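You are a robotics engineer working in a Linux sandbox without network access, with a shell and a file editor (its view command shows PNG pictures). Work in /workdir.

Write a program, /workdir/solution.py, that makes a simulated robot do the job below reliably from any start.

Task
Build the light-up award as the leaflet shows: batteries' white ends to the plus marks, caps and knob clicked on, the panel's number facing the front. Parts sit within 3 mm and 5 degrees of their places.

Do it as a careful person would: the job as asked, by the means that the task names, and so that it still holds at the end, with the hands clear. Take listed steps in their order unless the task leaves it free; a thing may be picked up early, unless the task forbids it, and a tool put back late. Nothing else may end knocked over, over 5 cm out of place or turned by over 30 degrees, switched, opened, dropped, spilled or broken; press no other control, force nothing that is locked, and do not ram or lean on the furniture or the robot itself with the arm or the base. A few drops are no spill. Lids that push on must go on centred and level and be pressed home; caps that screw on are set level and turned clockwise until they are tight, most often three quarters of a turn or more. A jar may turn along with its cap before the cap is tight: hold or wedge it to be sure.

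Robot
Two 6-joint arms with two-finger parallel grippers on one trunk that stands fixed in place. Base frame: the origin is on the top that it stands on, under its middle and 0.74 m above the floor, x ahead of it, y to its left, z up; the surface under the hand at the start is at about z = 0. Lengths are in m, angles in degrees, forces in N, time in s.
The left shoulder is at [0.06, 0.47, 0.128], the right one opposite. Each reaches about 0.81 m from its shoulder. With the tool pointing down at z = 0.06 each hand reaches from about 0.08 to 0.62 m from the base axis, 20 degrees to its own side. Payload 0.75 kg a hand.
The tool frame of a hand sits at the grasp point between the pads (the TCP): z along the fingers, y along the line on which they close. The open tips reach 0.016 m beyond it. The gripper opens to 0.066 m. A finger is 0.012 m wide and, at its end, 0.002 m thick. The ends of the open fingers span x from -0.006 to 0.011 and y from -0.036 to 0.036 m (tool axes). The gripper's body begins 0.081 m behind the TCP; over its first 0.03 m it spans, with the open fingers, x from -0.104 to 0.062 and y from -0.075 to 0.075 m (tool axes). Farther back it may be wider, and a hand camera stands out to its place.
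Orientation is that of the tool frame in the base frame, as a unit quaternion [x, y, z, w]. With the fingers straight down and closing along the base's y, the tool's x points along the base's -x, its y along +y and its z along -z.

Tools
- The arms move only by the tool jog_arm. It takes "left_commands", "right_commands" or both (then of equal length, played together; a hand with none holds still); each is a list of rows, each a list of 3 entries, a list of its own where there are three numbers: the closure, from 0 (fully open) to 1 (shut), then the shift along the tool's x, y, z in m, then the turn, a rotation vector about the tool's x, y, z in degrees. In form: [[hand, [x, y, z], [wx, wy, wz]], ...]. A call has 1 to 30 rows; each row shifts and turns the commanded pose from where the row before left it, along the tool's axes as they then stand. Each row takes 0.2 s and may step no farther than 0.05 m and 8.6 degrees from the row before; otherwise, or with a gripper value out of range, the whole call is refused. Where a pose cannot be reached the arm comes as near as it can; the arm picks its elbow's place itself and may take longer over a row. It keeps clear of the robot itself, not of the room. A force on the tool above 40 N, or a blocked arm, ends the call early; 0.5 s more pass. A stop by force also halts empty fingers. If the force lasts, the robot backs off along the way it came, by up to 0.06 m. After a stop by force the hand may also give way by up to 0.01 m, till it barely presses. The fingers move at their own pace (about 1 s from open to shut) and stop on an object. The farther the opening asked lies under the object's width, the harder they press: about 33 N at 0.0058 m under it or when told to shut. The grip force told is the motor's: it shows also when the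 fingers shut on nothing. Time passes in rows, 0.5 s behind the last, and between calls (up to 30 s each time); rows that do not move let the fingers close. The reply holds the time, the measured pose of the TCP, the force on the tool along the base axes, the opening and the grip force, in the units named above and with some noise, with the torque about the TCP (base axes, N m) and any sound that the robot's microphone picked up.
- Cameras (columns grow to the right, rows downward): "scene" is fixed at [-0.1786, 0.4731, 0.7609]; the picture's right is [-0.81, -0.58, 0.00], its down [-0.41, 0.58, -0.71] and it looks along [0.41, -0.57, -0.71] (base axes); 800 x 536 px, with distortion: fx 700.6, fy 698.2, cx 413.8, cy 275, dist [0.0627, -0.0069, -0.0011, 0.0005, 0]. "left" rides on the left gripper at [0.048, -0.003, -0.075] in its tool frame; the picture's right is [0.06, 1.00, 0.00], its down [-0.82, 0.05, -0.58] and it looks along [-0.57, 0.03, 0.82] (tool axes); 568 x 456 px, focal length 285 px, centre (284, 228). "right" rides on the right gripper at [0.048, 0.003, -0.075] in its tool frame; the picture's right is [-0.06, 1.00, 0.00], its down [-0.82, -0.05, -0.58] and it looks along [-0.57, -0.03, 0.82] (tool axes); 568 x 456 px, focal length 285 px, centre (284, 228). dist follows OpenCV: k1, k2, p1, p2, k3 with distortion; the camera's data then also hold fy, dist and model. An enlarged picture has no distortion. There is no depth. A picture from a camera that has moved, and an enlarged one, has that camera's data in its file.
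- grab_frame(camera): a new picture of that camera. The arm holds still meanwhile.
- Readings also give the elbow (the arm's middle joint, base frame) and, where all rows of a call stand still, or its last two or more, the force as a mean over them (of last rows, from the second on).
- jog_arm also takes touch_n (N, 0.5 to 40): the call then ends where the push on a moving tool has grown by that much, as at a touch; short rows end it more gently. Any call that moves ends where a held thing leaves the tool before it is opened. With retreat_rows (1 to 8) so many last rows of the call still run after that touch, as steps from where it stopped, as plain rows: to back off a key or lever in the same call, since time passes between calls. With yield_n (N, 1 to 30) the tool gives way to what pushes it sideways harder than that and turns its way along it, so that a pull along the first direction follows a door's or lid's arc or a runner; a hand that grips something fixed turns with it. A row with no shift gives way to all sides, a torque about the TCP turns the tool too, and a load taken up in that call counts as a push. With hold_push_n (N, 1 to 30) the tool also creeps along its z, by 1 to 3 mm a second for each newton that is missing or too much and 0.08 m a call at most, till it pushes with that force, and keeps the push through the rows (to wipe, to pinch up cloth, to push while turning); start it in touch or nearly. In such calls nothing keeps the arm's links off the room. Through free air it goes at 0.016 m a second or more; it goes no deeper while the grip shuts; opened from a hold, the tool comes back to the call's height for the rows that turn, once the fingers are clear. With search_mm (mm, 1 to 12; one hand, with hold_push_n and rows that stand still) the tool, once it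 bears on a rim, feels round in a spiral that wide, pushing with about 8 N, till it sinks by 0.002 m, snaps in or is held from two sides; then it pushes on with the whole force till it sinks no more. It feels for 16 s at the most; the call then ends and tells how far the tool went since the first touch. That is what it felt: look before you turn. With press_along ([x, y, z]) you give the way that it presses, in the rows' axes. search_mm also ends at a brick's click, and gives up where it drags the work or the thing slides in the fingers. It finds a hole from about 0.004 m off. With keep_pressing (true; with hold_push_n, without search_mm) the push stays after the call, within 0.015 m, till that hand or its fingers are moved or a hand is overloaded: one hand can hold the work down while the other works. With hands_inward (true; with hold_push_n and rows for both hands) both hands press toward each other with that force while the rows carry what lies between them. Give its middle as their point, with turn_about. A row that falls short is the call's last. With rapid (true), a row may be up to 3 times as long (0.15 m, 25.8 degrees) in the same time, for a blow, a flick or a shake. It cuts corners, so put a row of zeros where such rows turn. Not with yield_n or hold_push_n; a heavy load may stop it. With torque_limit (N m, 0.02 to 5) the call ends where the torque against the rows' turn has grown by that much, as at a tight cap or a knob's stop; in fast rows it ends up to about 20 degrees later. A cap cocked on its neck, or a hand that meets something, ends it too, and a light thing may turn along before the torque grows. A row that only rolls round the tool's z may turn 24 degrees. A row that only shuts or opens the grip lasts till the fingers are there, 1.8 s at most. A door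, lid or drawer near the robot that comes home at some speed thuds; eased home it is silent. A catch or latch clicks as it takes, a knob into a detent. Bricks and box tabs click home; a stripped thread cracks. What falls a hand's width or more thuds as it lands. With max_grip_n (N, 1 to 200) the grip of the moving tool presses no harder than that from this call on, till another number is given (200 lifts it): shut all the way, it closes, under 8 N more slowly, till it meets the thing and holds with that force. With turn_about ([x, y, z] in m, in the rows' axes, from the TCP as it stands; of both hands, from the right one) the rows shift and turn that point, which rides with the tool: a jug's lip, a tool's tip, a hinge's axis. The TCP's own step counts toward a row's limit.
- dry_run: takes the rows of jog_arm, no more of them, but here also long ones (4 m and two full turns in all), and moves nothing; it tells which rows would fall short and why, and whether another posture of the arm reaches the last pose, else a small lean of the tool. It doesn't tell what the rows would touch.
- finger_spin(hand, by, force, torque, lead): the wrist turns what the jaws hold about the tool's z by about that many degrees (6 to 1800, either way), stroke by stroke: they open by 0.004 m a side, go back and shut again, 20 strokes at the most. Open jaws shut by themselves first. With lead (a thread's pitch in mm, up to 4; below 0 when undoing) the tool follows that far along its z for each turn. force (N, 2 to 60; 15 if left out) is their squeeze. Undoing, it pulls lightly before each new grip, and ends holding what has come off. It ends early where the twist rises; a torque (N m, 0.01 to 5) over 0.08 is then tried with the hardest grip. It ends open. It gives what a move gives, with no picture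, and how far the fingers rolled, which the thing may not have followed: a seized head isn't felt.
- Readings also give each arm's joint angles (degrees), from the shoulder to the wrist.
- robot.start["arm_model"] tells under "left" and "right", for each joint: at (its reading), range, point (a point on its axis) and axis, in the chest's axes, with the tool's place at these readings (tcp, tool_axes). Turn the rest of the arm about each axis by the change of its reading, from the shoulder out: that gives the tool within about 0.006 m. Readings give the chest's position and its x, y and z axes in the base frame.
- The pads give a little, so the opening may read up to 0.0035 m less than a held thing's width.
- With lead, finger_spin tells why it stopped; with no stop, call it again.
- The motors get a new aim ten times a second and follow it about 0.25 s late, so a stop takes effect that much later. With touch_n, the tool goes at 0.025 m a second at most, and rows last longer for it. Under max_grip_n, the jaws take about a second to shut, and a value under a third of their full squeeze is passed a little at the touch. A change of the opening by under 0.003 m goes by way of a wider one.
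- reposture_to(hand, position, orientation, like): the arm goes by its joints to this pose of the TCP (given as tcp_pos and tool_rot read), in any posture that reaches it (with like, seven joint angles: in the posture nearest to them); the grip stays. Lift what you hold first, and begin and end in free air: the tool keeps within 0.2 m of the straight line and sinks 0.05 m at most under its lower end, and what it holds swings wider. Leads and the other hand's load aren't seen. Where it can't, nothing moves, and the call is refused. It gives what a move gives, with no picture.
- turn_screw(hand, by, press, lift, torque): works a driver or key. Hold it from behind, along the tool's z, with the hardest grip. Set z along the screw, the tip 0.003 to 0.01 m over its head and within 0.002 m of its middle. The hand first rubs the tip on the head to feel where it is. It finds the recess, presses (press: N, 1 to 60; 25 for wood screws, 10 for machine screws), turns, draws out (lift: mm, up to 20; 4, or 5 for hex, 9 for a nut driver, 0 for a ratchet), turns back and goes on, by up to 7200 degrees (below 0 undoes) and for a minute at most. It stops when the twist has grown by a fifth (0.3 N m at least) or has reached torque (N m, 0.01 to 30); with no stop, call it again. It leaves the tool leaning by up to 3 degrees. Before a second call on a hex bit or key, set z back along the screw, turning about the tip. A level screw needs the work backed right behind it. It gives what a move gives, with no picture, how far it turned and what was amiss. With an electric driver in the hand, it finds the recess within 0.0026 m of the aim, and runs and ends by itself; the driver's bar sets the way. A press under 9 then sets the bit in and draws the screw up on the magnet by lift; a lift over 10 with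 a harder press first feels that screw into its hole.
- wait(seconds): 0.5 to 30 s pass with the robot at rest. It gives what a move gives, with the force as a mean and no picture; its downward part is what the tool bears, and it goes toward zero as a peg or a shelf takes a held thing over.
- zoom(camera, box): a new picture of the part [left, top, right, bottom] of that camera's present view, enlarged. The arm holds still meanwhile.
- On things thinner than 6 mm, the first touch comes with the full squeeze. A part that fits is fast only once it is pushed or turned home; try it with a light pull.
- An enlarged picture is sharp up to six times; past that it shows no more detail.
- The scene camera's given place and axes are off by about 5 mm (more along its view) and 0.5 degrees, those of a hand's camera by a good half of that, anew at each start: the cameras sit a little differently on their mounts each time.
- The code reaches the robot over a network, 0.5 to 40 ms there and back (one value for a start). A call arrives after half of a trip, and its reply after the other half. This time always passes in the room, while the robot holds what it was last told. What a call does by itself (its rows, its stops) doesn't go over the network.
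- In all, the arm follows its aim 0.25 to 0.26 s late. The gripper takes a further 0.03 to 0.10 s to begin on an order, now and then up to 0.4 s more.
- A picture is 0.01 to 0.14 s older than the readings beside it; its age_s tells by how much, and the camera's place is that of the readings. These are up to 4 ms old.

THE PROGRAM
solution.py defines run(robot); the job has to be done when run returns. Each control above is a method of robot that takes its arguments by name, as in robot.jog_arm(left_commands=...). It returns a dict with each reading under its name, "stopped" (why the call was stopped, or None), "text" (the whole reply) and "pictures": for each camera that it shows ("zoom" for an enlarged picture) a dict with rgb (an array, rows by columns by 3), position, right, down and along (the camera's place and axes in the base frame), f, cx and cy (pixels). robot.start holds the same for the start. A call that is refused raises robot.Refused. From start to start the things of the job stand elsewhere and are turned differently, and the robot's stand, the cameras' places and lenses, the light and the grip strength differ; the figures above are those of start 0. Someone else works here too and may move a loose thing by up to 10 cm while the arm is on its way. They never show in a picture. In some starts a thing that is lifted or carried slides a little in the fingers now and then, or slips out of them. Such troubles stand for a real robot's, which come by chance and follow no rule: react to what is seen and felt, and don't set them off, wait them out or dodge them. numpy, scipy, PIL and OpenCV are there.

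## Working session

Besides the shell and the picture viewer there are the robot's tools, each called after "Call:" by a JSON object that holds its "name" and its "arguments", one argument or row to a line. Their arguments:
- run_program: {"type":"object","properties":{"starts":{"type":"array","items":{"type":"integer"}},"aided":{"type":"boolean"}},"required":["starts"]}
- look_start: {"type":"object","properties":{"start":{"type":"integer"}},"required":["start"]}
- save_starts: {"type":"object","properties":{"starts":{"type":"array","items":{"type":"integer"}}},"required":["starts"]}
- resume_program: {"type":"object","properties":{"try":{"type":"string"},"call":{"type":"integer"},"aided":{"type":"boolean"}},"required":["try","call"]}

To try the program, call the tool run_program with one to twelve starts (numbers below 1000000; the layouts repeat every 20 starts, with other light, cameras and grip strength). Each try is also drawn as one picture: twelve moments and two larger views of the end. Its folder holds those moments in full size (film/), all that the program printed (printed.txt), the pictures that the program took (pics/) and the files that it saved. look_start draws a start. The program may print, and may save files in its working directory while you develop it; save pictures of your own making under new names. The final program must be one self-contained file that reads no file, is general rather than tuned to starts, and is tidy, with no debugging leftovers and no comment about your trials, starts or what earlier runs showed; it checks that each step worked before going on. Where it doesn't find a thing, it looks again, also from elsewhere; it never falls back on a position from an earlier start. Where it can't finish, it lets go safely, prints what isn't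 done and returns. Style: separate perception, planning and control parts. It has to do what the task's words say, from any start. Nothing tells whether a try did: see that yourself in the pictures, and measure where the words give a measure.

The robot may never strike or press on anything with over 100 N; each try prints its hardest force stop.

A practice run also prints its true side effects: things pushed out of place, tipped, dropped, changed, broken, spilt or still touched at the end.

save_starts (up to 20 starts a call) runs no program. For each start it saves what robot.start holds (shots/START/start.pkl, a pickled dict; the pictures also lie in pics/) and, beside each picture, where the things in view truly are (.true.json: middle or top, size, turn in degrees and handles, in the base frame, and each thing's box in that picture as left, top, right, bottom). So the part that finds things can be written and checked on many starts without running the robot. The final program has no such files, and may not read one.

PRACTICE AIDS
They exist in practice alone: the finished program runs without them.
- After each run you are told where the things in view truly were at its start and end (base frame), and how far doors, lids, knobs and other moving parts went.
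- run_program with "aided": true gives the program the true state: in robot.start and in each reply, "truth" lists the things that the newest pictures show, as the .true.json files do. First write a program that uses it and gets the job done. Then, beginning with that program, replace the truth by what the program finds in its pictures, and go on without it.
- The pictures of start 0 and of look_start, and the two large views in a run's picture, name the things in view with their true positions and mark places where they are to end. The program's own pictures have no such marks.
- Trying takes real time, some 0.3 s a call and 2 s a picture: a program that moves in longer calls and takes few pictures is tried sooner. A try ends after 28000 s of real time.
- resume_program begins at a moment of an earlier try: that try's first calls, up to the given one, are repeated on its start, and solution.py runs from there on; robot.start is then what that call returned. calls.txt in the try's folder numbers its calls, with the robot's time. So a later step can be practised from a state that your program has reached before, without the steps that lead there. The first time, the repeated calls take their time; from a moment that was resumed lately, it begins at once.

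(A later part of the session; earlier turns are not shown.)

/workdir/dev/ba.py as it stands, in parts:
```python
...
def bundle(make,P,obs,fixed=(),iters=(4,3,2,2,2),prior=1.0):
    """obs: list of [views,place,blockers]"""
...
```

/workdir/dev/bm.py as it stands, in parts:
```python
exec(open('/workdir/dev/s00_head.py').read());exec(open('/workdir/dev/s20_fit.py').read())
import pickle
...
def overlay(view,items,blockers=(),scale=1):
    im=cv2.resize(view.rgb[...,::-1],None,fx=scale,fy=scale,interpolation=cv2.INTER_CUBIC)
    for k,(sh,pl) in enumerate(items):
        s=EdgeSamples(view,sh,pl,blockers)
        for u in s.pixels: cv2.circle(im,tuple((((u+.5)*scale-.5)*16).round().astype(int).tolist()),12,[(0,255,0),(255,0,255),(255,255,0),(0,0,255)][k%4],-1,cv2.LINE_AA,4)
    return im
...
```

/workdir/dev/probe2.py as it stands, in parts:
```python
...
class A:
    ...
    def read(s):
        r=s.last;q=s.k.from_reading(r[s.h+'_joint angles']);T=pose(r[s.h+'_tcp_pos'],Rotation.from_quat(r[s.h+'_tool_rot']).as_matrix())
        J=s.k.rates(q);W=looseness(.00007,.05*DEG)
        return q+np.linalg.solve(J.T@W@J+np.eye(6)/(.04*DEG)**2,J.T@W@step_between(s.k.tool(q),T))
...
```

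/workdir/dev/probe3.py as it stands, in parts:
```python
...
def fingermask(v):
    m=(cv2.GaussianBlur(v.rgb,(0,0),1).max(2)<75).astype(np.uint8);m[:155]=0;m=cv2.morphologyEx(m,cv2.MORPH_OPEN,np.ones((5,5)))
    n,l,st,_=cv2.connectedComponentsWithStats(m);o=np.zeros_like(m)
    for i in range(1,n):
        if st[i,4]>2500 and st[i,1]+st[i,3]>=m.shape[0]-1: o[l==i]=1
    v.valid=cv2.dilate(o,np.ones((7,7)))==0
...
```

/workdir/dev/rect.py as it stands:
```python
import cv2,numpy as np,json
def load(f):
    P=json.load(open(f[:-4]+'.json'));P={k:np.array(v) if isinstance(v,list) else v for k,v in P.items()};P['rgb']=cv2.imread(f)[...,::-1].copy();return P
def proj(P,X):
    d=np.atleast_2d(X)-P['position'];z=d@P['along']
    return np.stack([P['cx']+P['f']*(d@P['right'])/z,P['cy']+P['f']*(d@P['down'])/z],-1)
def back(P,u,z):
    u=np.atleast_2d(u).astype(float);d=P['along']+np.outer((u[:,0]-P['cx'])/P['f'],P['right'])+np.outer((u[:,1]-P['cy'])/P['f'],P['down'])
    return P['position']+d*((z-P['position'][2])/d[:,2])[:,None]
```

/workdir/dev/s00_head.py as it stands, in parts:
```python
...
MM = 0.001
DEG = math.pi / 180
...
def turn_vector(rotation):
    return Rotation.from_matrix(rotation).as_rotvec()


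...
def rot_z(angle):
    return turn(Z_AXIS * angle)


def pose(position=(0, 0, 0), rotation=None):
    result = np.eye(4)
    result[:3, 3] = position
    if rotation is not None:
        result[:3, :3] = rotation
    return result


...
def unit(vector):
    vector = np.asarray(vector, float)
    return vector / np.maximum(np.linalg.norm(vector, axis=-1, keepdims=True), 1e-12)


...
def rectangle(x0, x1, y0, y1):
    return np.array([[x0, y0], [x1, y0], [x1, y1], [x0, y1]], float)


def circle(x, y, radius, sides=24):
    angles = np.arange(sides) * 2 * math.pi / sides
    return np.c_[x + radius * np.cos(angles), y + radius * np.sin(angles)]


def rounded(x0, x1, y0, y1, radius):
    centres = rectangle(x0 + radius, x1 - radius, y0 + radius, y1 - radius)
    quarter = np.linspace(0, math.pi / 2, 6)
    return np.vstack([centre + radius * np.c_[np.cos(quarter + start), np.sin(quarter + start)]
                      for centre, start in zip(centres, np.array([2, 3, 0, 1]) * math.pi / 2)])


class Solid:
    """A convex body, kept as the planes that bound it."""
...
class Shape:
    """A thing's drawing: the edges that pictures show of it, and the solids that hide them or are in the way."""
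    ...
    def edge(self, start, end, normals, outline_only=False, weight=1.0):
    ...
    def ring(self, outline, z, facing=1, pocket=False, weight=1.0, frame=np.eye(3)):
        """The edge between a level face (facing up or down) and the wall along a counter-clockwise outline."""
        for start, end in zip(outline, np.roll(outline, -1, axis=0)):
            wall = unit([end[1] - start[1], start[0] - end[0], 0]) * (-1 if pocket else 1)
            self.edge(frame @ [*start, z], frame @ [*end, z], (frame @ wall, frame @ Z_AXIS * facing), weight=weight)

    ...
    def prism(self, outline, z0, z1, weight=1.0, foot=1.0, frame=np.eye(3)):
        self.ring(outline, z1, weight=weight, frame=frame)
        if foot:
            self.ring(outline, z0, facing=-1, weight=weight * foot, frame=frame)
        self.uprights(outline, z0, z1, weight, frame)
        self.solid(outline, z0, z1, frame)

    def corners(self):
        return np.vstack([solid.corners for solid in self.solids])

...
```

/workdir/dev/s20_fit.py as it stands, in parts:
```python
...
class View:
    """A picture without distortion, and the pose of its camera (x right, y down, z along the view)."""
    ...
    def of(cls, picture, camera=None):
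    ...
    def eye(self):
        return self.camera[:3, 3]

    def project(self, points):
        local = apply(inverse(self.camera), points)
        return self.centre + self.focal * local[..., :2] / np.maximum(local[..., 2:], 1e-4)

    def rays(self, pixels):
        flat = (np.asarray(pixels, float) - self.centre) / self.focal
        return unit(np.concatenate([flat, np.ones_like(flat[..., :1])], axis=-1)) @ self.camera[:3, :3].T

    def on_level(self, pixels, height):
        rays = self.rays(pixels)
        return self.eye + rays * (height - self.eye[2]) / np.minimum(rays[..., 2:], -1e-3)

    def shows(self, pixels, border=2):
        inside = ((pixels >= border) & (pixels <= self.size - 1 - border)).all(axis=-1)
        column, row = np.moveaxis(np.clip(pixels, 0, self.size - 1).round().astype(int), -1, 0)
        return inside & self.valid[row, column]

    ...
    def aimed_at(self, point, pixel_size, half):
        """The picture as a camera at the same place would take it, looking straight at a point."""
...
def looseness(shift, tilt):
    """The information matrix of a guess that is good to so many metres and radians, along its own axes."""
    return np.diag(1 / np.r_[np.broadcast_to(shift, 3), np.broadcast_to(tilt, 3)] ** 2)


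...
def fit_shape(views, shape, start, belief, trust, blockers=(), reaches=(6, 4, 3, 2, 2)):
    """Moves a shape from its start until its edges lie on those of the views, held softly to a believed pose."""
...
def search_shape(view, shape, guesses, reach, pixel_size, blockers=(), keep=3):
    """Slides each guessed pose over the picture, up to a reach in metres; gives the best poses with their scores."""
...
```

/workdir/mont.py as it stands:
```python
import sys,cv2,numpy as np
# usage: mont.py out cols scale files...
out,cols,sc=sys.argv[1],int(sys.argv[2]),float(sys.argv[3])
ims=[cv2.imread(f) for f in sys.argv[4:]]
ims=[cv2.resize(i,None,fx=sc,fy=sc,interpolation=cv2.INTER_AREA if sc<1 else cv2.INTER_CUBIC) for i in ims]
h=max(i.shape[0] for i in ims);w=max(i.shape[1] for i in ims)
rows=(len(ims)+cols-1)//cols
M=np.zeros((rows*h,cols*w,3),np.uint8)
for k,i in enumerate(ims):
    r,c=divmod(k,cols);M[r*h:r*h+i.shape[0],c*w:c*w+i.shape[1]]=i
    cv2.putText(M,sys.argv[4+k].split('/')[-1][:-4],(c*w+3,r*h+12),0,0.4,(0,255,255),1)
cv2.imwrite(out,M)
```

View /workdir/a.png

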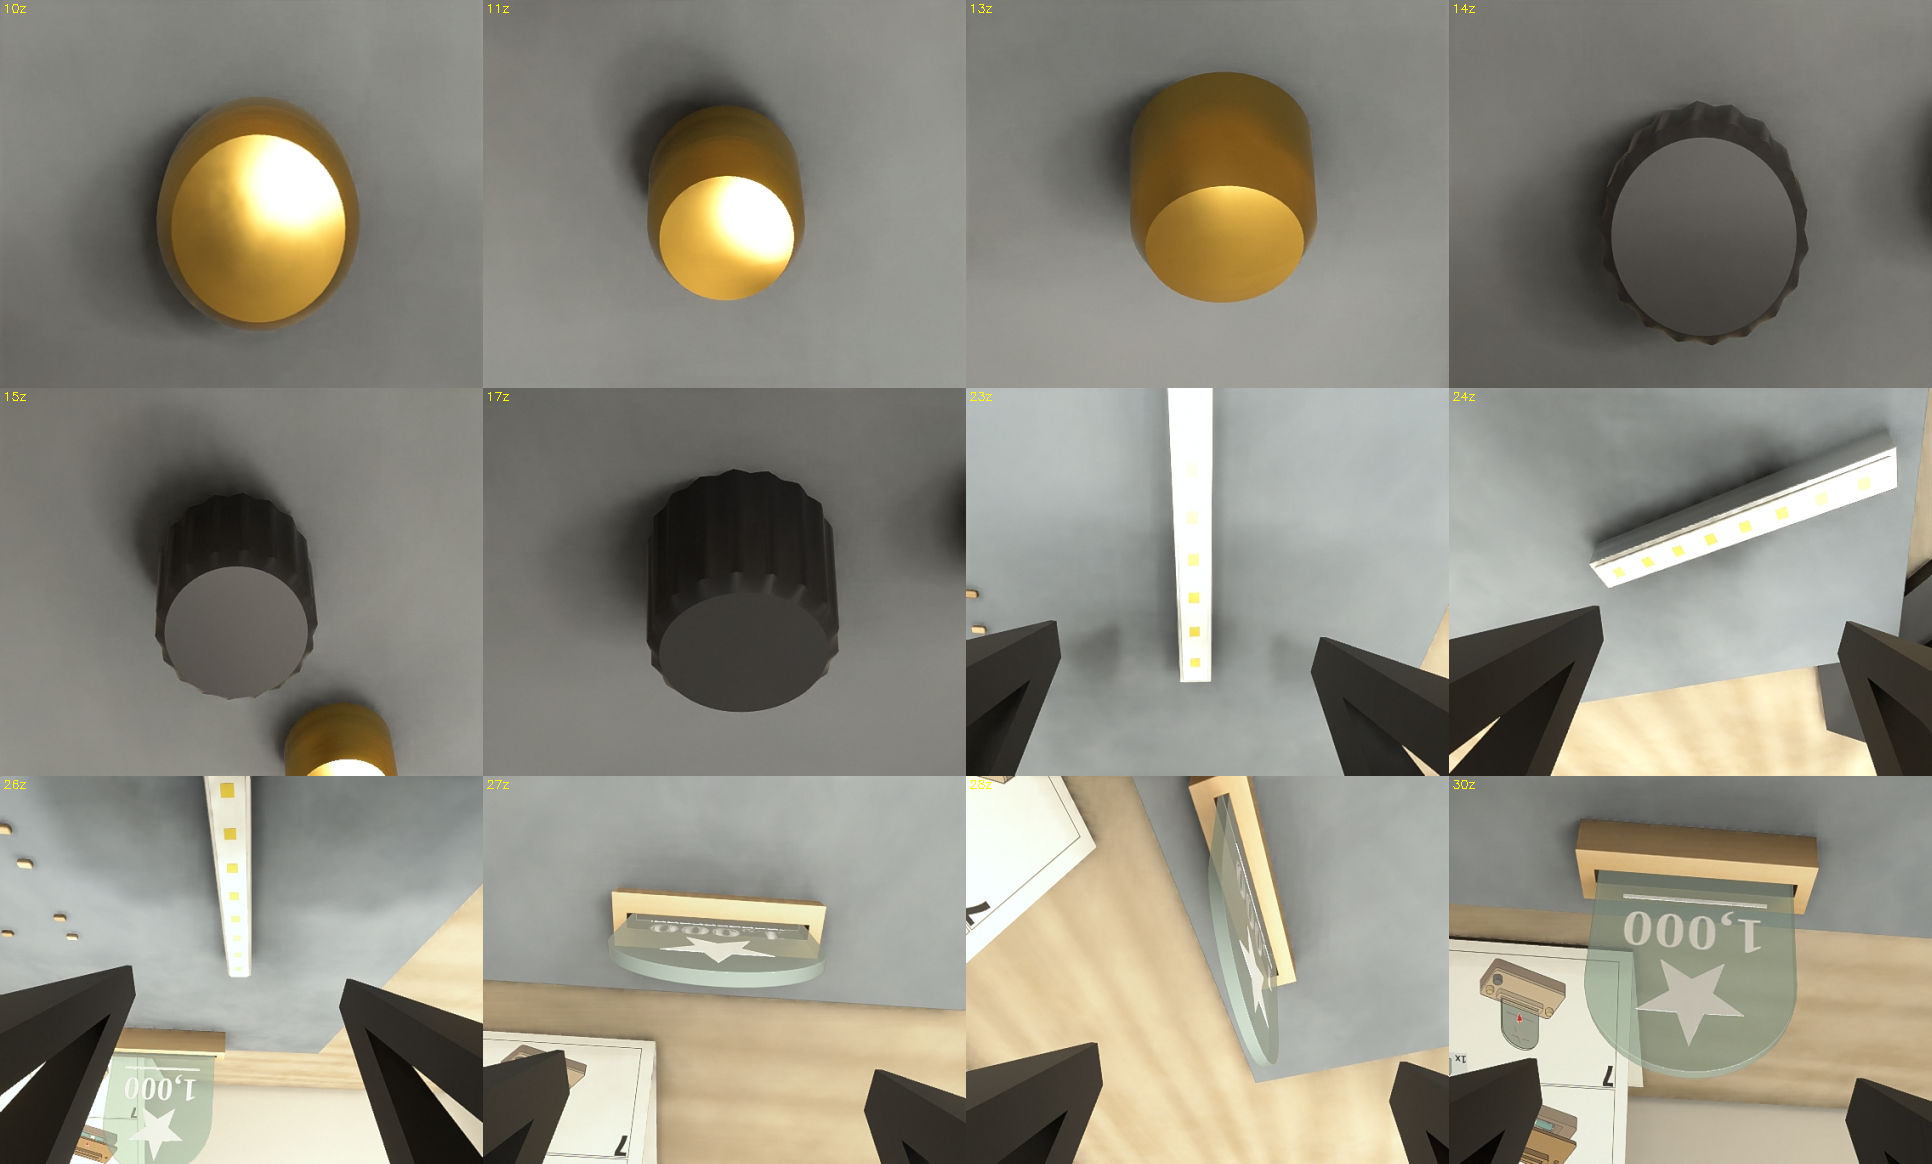

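View /workdir/b.png

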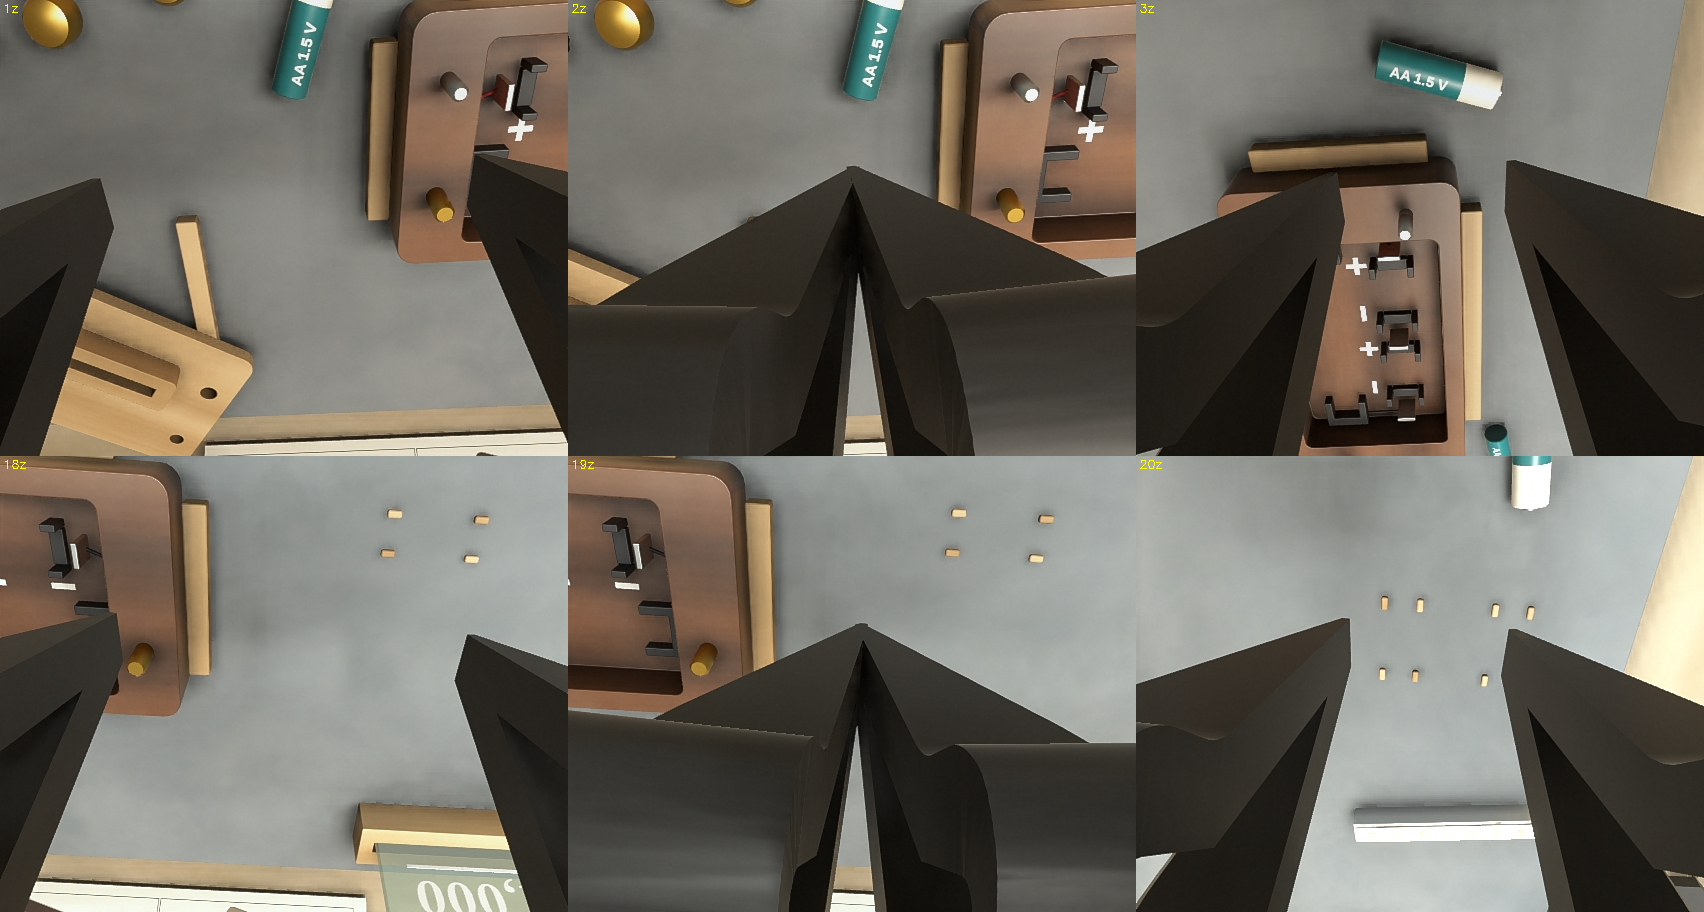

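```bash
cd /workdir/dev; cat > t11.py <<'E'
from ba import *
from rect import load
L=pickle.load(open('../runs/006_start5/log.pkl','rb'))
class N:
    def __init__(s,p): s.__dict__.update(p)
def cover(p):
    n=N(p);s=Shape(2.5)
    s.prism(rounded(-51,51,-95,95,n.r),0,n.t)
    s.prism(rounded(n.x-n.bw,n.x+n.bw,-n.bl,n.bl,n.br),n.t,n.H,foot=.5)
    s.ring(rectangle(n.x-n.sw,n.x+n.sw,-n.sl,n.sl),n.H,pocket=True)
    for x,y,r in((n.x,n.hy,n.hr),(n.x,-n.hy,n.hr),(n.kx,-n.hy,n.kr)): s.ring(circle(x,y,r,16),n.t,pocket=True)
    return s
P=dict(r=8,t=8,x=18,bw=11.5,bl=60,br=5,H=22,sw=3.7,sl=51,hy=81,hr=4.8,kx=-28,kr=4.2)
obs=[]
for i in(6,7,8,9):
    v=View(*L[i][2]);fingermask(v);z=View(*L[i][3])
    g=np.moveaxis(np.mgrid[:456,:568][::-1],0,-1);z.valid=v.shows(v.project(z.eye+z.rays(g)),0)
    B=pose([.368,-.271,.023],rot_z((57+90)*DEG))
    f=fit_shape([z],cover(P),B,B,looseness(.01,.05),reaches=(14,10,8,6,4,3));print(f.support,f.place[:3,3]*1e3,turn_vector(f.place[:3,:3])/DEG)
    obs.append([[z],f.place,()])
P=bundle(cover,P,obs,iters=(6,5,4,3,2,2,2))
for o in obs: print(o[1][:3,3]*1e3,turn_vector(o[1][:3,:3])/DEG)
cv2.imwrite('../a.png',np.vstack([np.hstack([overlay(o[0][0],[(cover(P),o[1])],scale=1.5) for o in obs[k:k+2]]) for k in(0,2)]))
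E
python t11.py; cd ..; python mont.py b.png 2 1 runs/002_start13/pics/012_zoom.png runs/002_start13/pics/013_zoom.png
```

```text
0.9724663457162759 [ 370.86 -271.4    23.2 ] [  0.27  -0.1  146.79]
0.9012442368994632 [ 370.85 -272.4    24.22] [  0.12  -0.2  146.82]
0.9733834662726283 [ 370.27 -270.91   22.68] [  0.06  -0.3  146.75]
0.8987145115088788 [ 369.35 -270.62   24.1 ] [ -0.15  -0.4  146.75]
median res 0.2056809440255165 max step 0.7789048319799378
median res 0.08709868043661118 max step 0.21298277482948055
median res 0.08620923012495041 max step 0.12296427168669886
median res 0.07964643463492393 max step 0.04543779838214658
median res 0.07584624737501144 max step 0.04449996595285294
median res 0.07380755245685577 max step 0.016085274531419808
median res 0.07320279628038406 max step 0.013221761061249197
r=8.14(0.30) t=7.42(0.16) x=17.96(0.06) bw=11.87(0.03) bl=59.95(0.09) br=4.07(0.24) H=21.22(0.18) sw=3.58(0.03) sl=50.90(0.12) hy=81.05(0.09) hr=4.80(0.07) kx=-28.03(0.16) kr=4.17(0.11)
[ 370.84 -271.37   23.74] [  0.2   -0.07 146.78]
[ 370.86 -272.27   24.7 ] [ -0.2   -0.14 146.8 ]
[ 370.25 -270.89   23.27] [  0.12  -0.3  146.72]
[ 369.03 -270.5    25.06] [  0.14  -0.28 146.69]
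```

View /workdir/a.png

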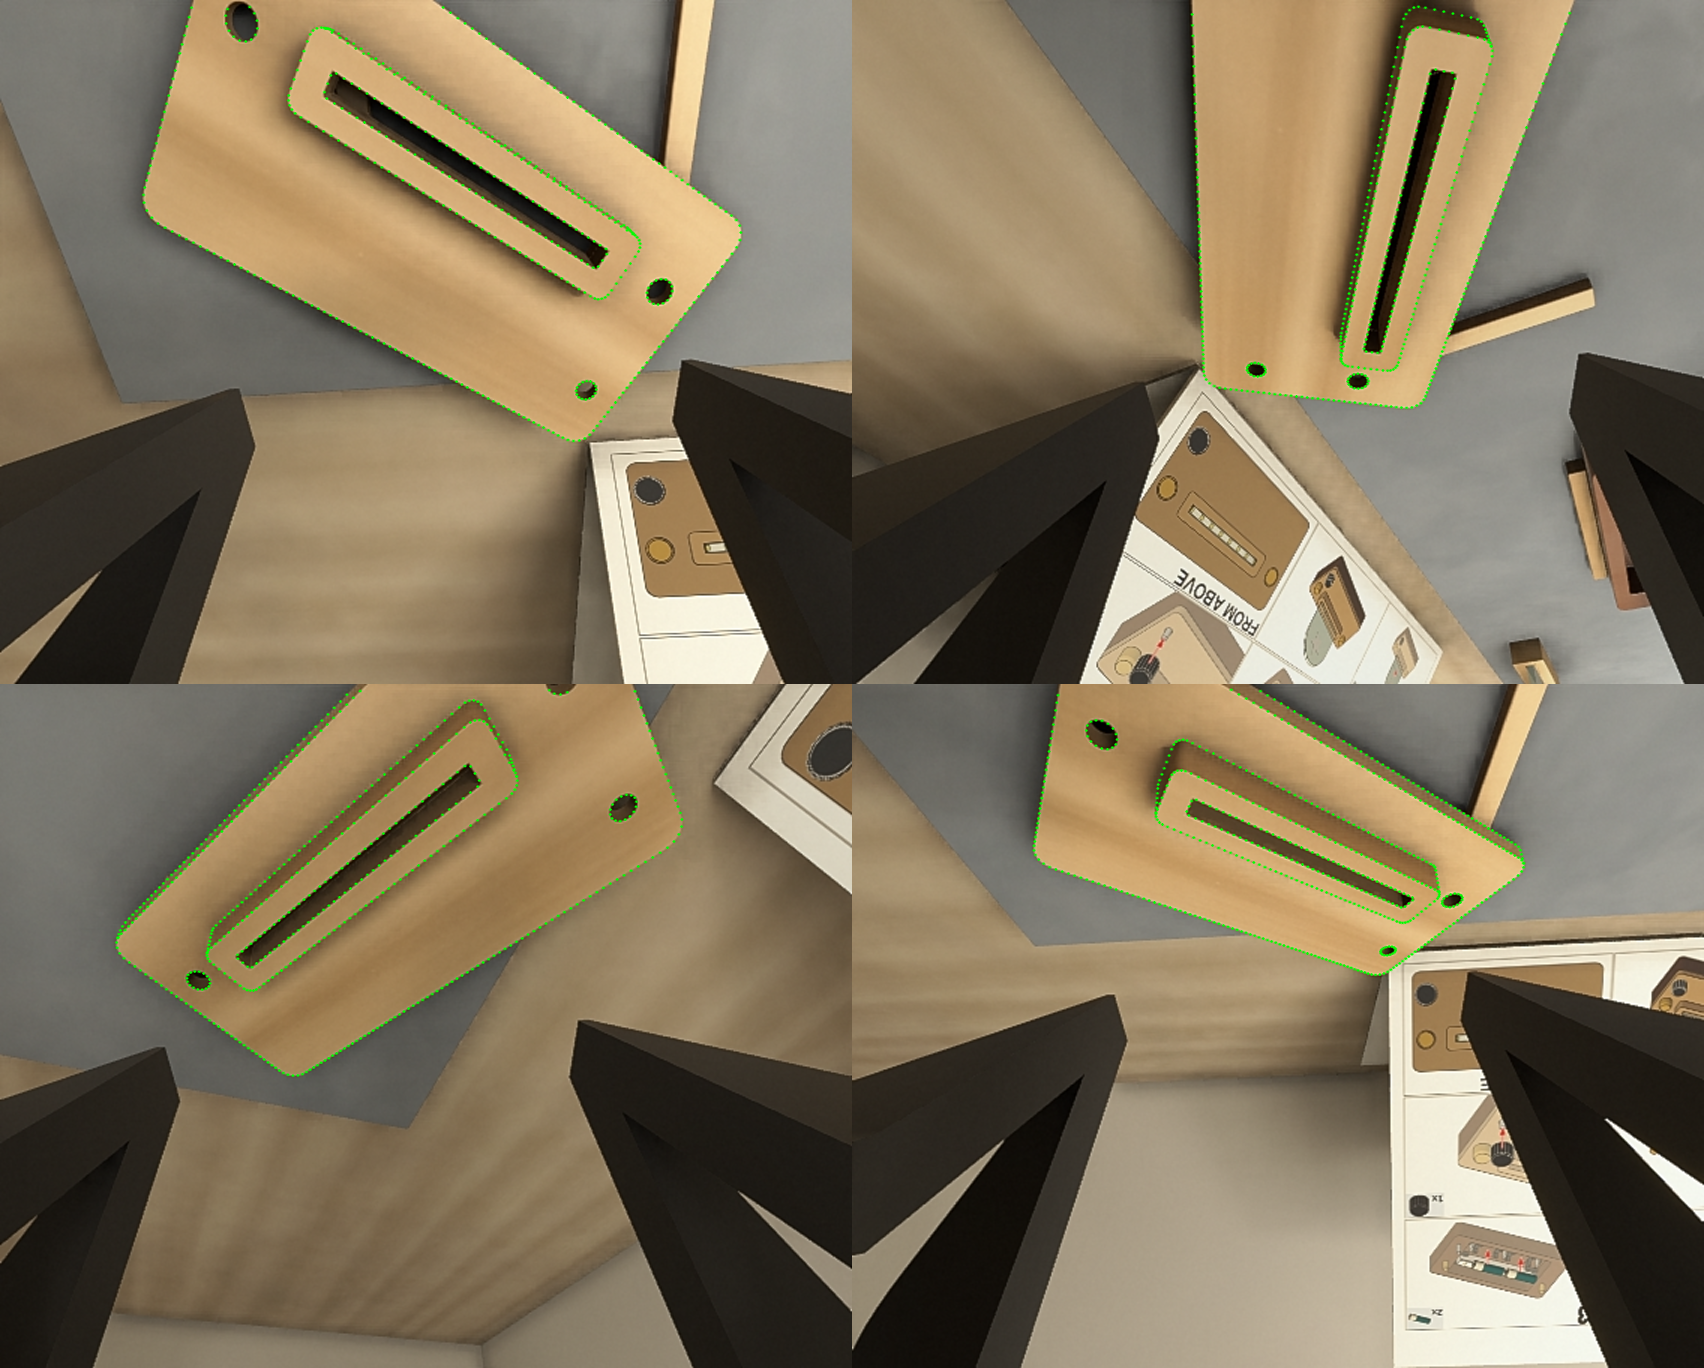

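View /workdir/b.png

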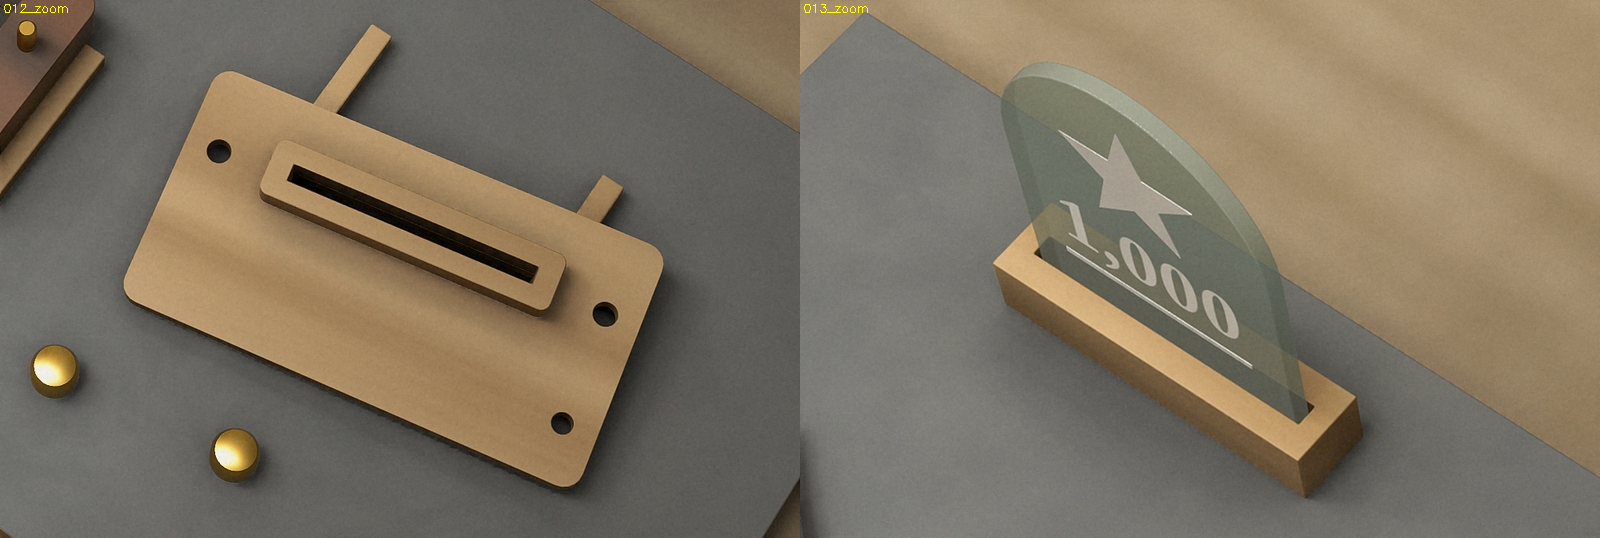

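```bash
cd /workdir/dev; python - <<'E'
s=open('s00_head.py').read()
s=s.replace('''    def corners(self):
        return np.vstack''','''    def lathe(self, profile, sharp, weights=None, frame=np.eye(3), sides=32):
        """A convex body of revolution from (radius, z) pairs, bottom first; sharp lists those that show as a crease."""
        profile = np.array(profile, float)
        slopes = np.diff(np.vstack([[0, profile[0, 1]], profile, [0, profile[-1, 1]]]), axis=0)
        weights = np.ones(len(profile)) if weights is None else weights

        def spun(angle, radius, z):
            return frame @ [radius * math.cos(angle), radius * math.sin(angle), z]

        def normal(angle, index):
            return unit(spun(angle, slopes[index, 1], -slopes[index, 0]))

        step = 2 * math.pi / sides
        for angle, (index, point) in itertools.product(np.arange(sides) * step, enumerate(profile)):
            self.edge(spun(angle, *point), spun(angle + step, *point),
                      (normal(angle + step / 2, index), normal(angle + step / 2, index + 1)),
                      index not in sharp, weights[index])
            if index:
                self.edge(spun(angle, *profile[index - 1]), spun(angle, *point),
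                          (normal(angle - step / 2, index), normal(angle + step / 2, index)), True, weights[index - 1])
        self.solids.append(Solid([spun(angle, *point) * MM for angle in np.arange(12) * math.pi / 6
                                  for point in profile]))

    def corners(self):
        return np.vstack''')
open('s00_head.py','w').write(s)
E
cat > t12.py <<'E'
from ba import *
from rect import load
L=pickle.load(open('../runs/006_start5/log.pkl','rb'))
class N:
    def __init__(s,p): s.__dict__.update(p)
def zv(i):
    v=View(*L[i][2]);fingermask(v);z=View(*L[i][3])
    g=np.moveaxis(np.mgrid[:456,:568][::-1],0,-1);z.valid=v.shows(v.project(z.eye+z.rays(g)),0);return z
def cap(p):
    n=N(p);s=Shape(1);s.lathe([(9.2,0),(9.2,n.z1),(n.r2,n.H)],(0,2));return s
def knob(p):
    n=N(p);s=Shape(1);s.lathe([(11.1,0),(11.1,n.z1),(n.r2,n.H)],(0,2));return s
ims=[]
for make,P,ids,c in((cap,dict(z1=11,r2=7.5,H=14),(10,11,12,13),[.192,-.18,.015]),(knob,dict(z1=14.5,r2=9.5,H=16.5),(14,15,16,17),[.208,-.263,.015])):
    obs=[]
    for i in ids:
        z=zv(i);B=pose(c);r=search_shape(z,make(P),[B],.006,.0002)[0]
        f=fit_shape([z],make(P),r[1],B,looseness(.01,.003),reaches=(14,10,8,6,4,3));print(r[0],f.support,f.place[:3,3]*1e3,turn_vector(f.place[:3,:3])/DEG)
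        obs.append([[z],f.place,()])
    import ba
    old=ba.looseness;ba.looseness=lambda a,b:old(a,.0005)
    P=bundle(make,P,obs,iters=(8,6,5,4,3,3,3))
    for o in obs: print(o[1][:3,3]*1e3,turn_vector(o[1][:3,:3])/DEG, np.linalg.norm(o[0][0].eye-o[1][:3,3]),o[0][0].focal)
    ims.append(np.hstack([overlay(o[0][0],[(make(P),o[1])],scale=.85) for o in obs]))
cv2.imwrite('../a.png',np.vstack(ims))
E
python t12.py
```

```text
0.5145512819290161 0.3572677475366485 [ 192.93 -179.42   15.6 ] [ 0.   -0.03 -0.  ]
0.4994204640388489 0.5456381969327809 [ 192.27 -180.89   17.92] [ 0.02 -0.   -0.01]
0.5727367997169495 0.5222472204803793 [ 192.55 -178.03   17.02] [-0.03 -0.    0.  ]
0.574040949344635 0.3354490449808876 [ 190.69 -179.11   15.35] [-0.01  0.03 -0.  ]
median res 1.3707005679607391 max step 1.406536843578579
median res 0.5341242849826813 max step 0.2789352363101149
median res 0.4852748215198517 max step 0.1237294394499201
median res 0.2507569491863251 max step 0.009037227550638677
median res 0.22175317257642746 max step 0.0381216582290595
median res 0.2028254047036171 max step 0.047950906192978156
median res 0.19806164503097534 max step 0.04357195985066627
z1=9.35(0.11) r2=7.77(0.01) H=12.40(0.05)
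[ 193.25 -179.54   16.09] [ 0.01 -0.03 -0.  ] 0.1631558407059829 1756.1
[ 191.7  -182.52   21.49] [ 0.03 -0.02 -0.01] 0.15797121604046813 1382.4
[ 192.22 -177.08   19.56] [-0.02 -0.01  0.  ] 0.15835607451782666 1460.1
[ 187.37 -179.08   19.2 ] [ 0.    0.02 -0.  ] 0.1549333779100154 1624.4
0.4131658673286438 0.3952262469172802 [ 209.79 -262.72   16.72] [-0.    0.03 -0.  ]
0.3958002030849457 0.4618912577660078 [ 208.89 -265.28   20.66] [-0. -0. -0.]
0.36363258957862854 0.500574144039099 [ 209.31 -260.78   18.93] [0.02 0.01 0.  ]
0.3783758282661438 0.5200768653865463 [ 204.91 -261.73   18.87] [0.04 0.02 0.01]Traceback (most recent call last):
  File "/workdir/dev/t12.py", line 22, in <module>
    P=bundle(make,P,obs,iters=(8,6,5,4,3,3,3))
  File "/workdir/dev/ba.py", line 14, in bundle
    o[1]=fit_shape(o[0],S,o[1],o[1],looseness(.03,.1),o[2],reaches=(reach,reach)).place
                                    ~~~~~~~~~^^^^^^^^
  File "/workdir/dev/t12.py", line 21, in <lambda>
    old=ba.looseness;ba.looseness=lambda a,b:old(a,.0005)
                                             ~~~^^^^^^^^^
  File "/workdir/dev/t12.py", line 21, in <lambda>
    old=ba.looseness;ba.looseness=lambda a,b:old(a,.0005)
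                                             ~~~^^^^^^^^^
  File "/workdir/dev/t12.py", line 21, in <lambda>
    old=ba.looseness;ba.looseness=lambda a,b:old(a,.0005)
                                             ~~~^^^^^^^^^
  [Previous line repeated 995 more times]
RecursionError: maximum recursion depth exceeded
```

View /workdir/a.png

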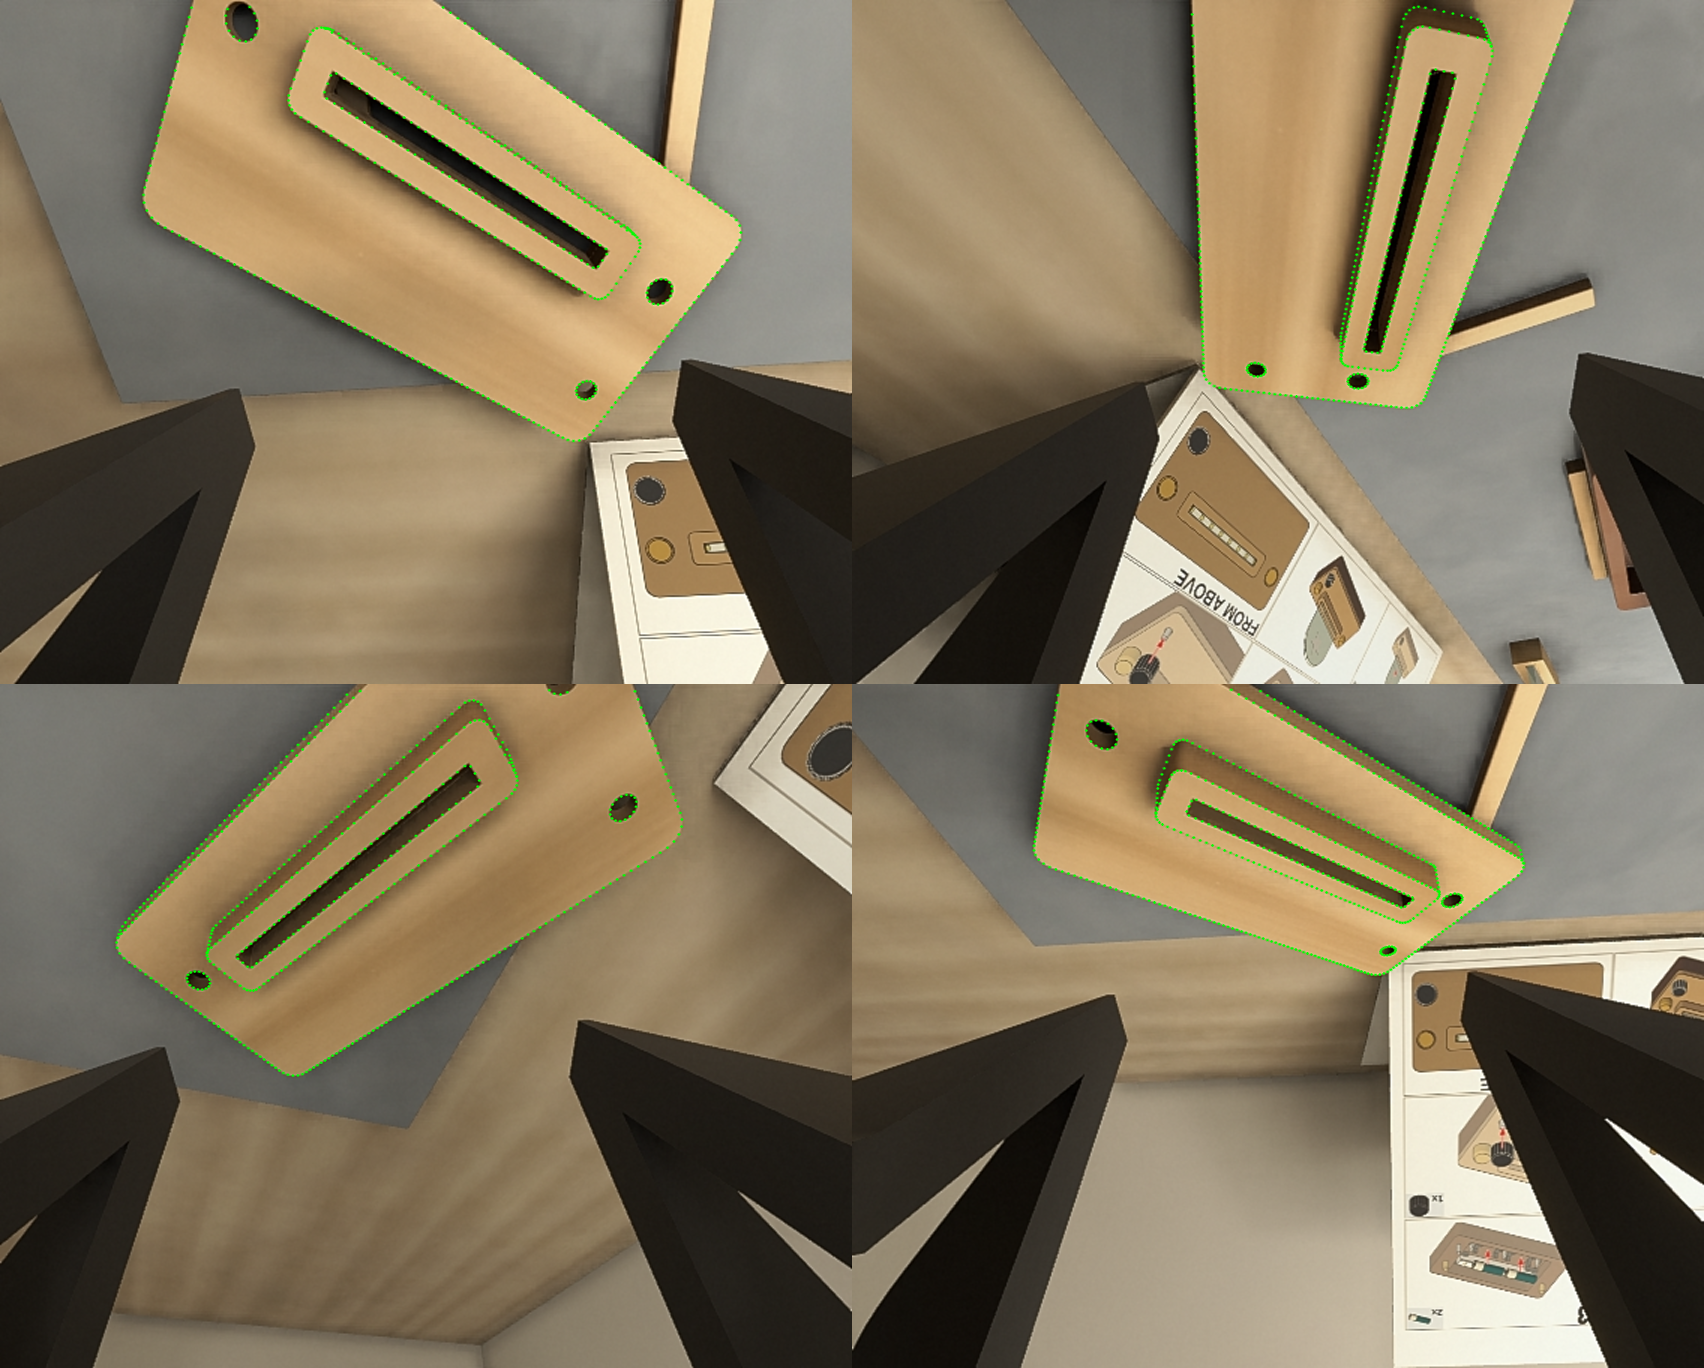

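```bash
cd /workdir/dev; python - <<'E'
s=open('t12.py').read()
s=s.replace("    import ba\n    old=ba.looseness;ba.looseness=lambda a,b:old(a,.0005)\n","")
s=s.replace("ims=[]","import ba\nba.looseness=lambda a,b,old=ba.looseness:old(a,.0005)\nims=[]")
s=s.replace("9.2","9.5").replace("dict(z1=11,r2=7.5,H=14)","dict(z1=10,r2=8,H=13)").replace("11.1","11.4").replace("dict(z1=14.5,r2=9.5,H=16.5)","dict(z1=14,r2=10,H=16)")
open('t12.py','w').write(s)
E
python t12.py | grep -v median
```

```text
0.6570825576782227 0.9527784550657042 [ 193.61 -179.41   16.01] [-0.09 -0.12  0.01]
0.7061001062393188 0.9715333475435759 [ 192.68 -180.04   16.71] [ 0.17 -0.14 -0.01]
0.6925073862075806 0.9430794637171989 [ 193.06 -179.64   14.78] [-0.09 -0.07 -0.  ]
0.7181427478790283 0.955263451731265 [ 191.27 -179.11   15.06] [ 0.04 -0.21  0.  ]
z1=9.95(0.09) r2=8.01(0.01) H=12.85(0.04)
[ 193.62 -179.42   16.03] [-0.11 -0.12  0.01] 0.16327545019346903 1756.1
[ 192.66 -180.07   16.89] [ 0.18 -0.15 -0.01] 0.16327850921692952 1382.4
[ 193.04 -179.57   15.01] [-0.08 -0.07 -0.  ] 0.16360442289710678 1460.1
[ 191.05 -179.11   15.38] [ 0.05 -0.2   0.  ] 0.1602355168163782 1624.4
0.5453360080718994 0.7091591917487206 [ 210.37 -262.84   17.23] [ 0.05 -0.02  0.01]
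0.5084179043769836 0.7245300395282134 [ 209.53 -263.83   18.17] [ 0.09 -0.04  0.  ]
0.5124655961990356 0.7000083100856116 [ 209.88 -262.44   16.26] [-0.01 -0.07 -0.01]
0.5780529975891113 0.7456738319456868 [ 207.13 -261.81   17.13] [ 0.16 -0.02 -0.01]
z1=14.18(0.09) r2=10.05(0.01) H=16.29(0.06)
[ 210.49 -262.83   16.36] [ 0.06 -0.01  0.01] 0.16784544435644114 1511.0
[ 209.65 -263.51   17.34] [ 0.1  -0.03  0.  ] 0.1636846518699841 1160.3
[ 209.98 -262.68   15.57] [-0.01 -0.08 -0.01] 0.1648963970413846 1214.5
[ 207.54 -261.8    16.49] [ 0.19 -0.01 -0.01] 0.1603062302192097 1382.4
```

```bash
cd /workdir/dev; cat > t13.py <<'E'
from ba import *
from rect import load
L=pickle.load(open('../runs/006_start5/log.pkl','rb'))
def crop(v,c,px,half): return v.aimed_at(np.array(c),px,half)
ims=[]
v=View(*L[24][3]);ims.append(crop(v,[.135,.305,.025],.0001,280).rgb)
v=View(*L[25][3]);ims.append(crop(v,[.238,.315,.025],.0001,280).rgb)
v=View(*L[26][3]);ims.append(crop(v,[.16,.305,.025],.0001,280).rgb)
import json
T=[t for t in json.load(open('../shots/5/pics/000_scene.true.json')) ] if 0 else None
v=View(*L[3][7]);c=v.on_level([302,76],.022);ims.append(crop(v,c,.00012,280).rgb)
v=View(*L[1][6]);c=v.on_level([298,90],.022);ims.append(crop(v,c,.00012,280).rgb)
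# panel face rectified
v=View.of(load('../runs/002_start13/pics/013_zoom.png'))
ims.append(crop(View(*L[30][3]),[.392,.25,.075],.00028,280).rgb)
cv2.imwrite('../a.png',np.vstack([np.hstack(ims[:3]),np.hstack(ims[3:])])[...,::-1])
E
python t13.py
```

```text
(no output)
```

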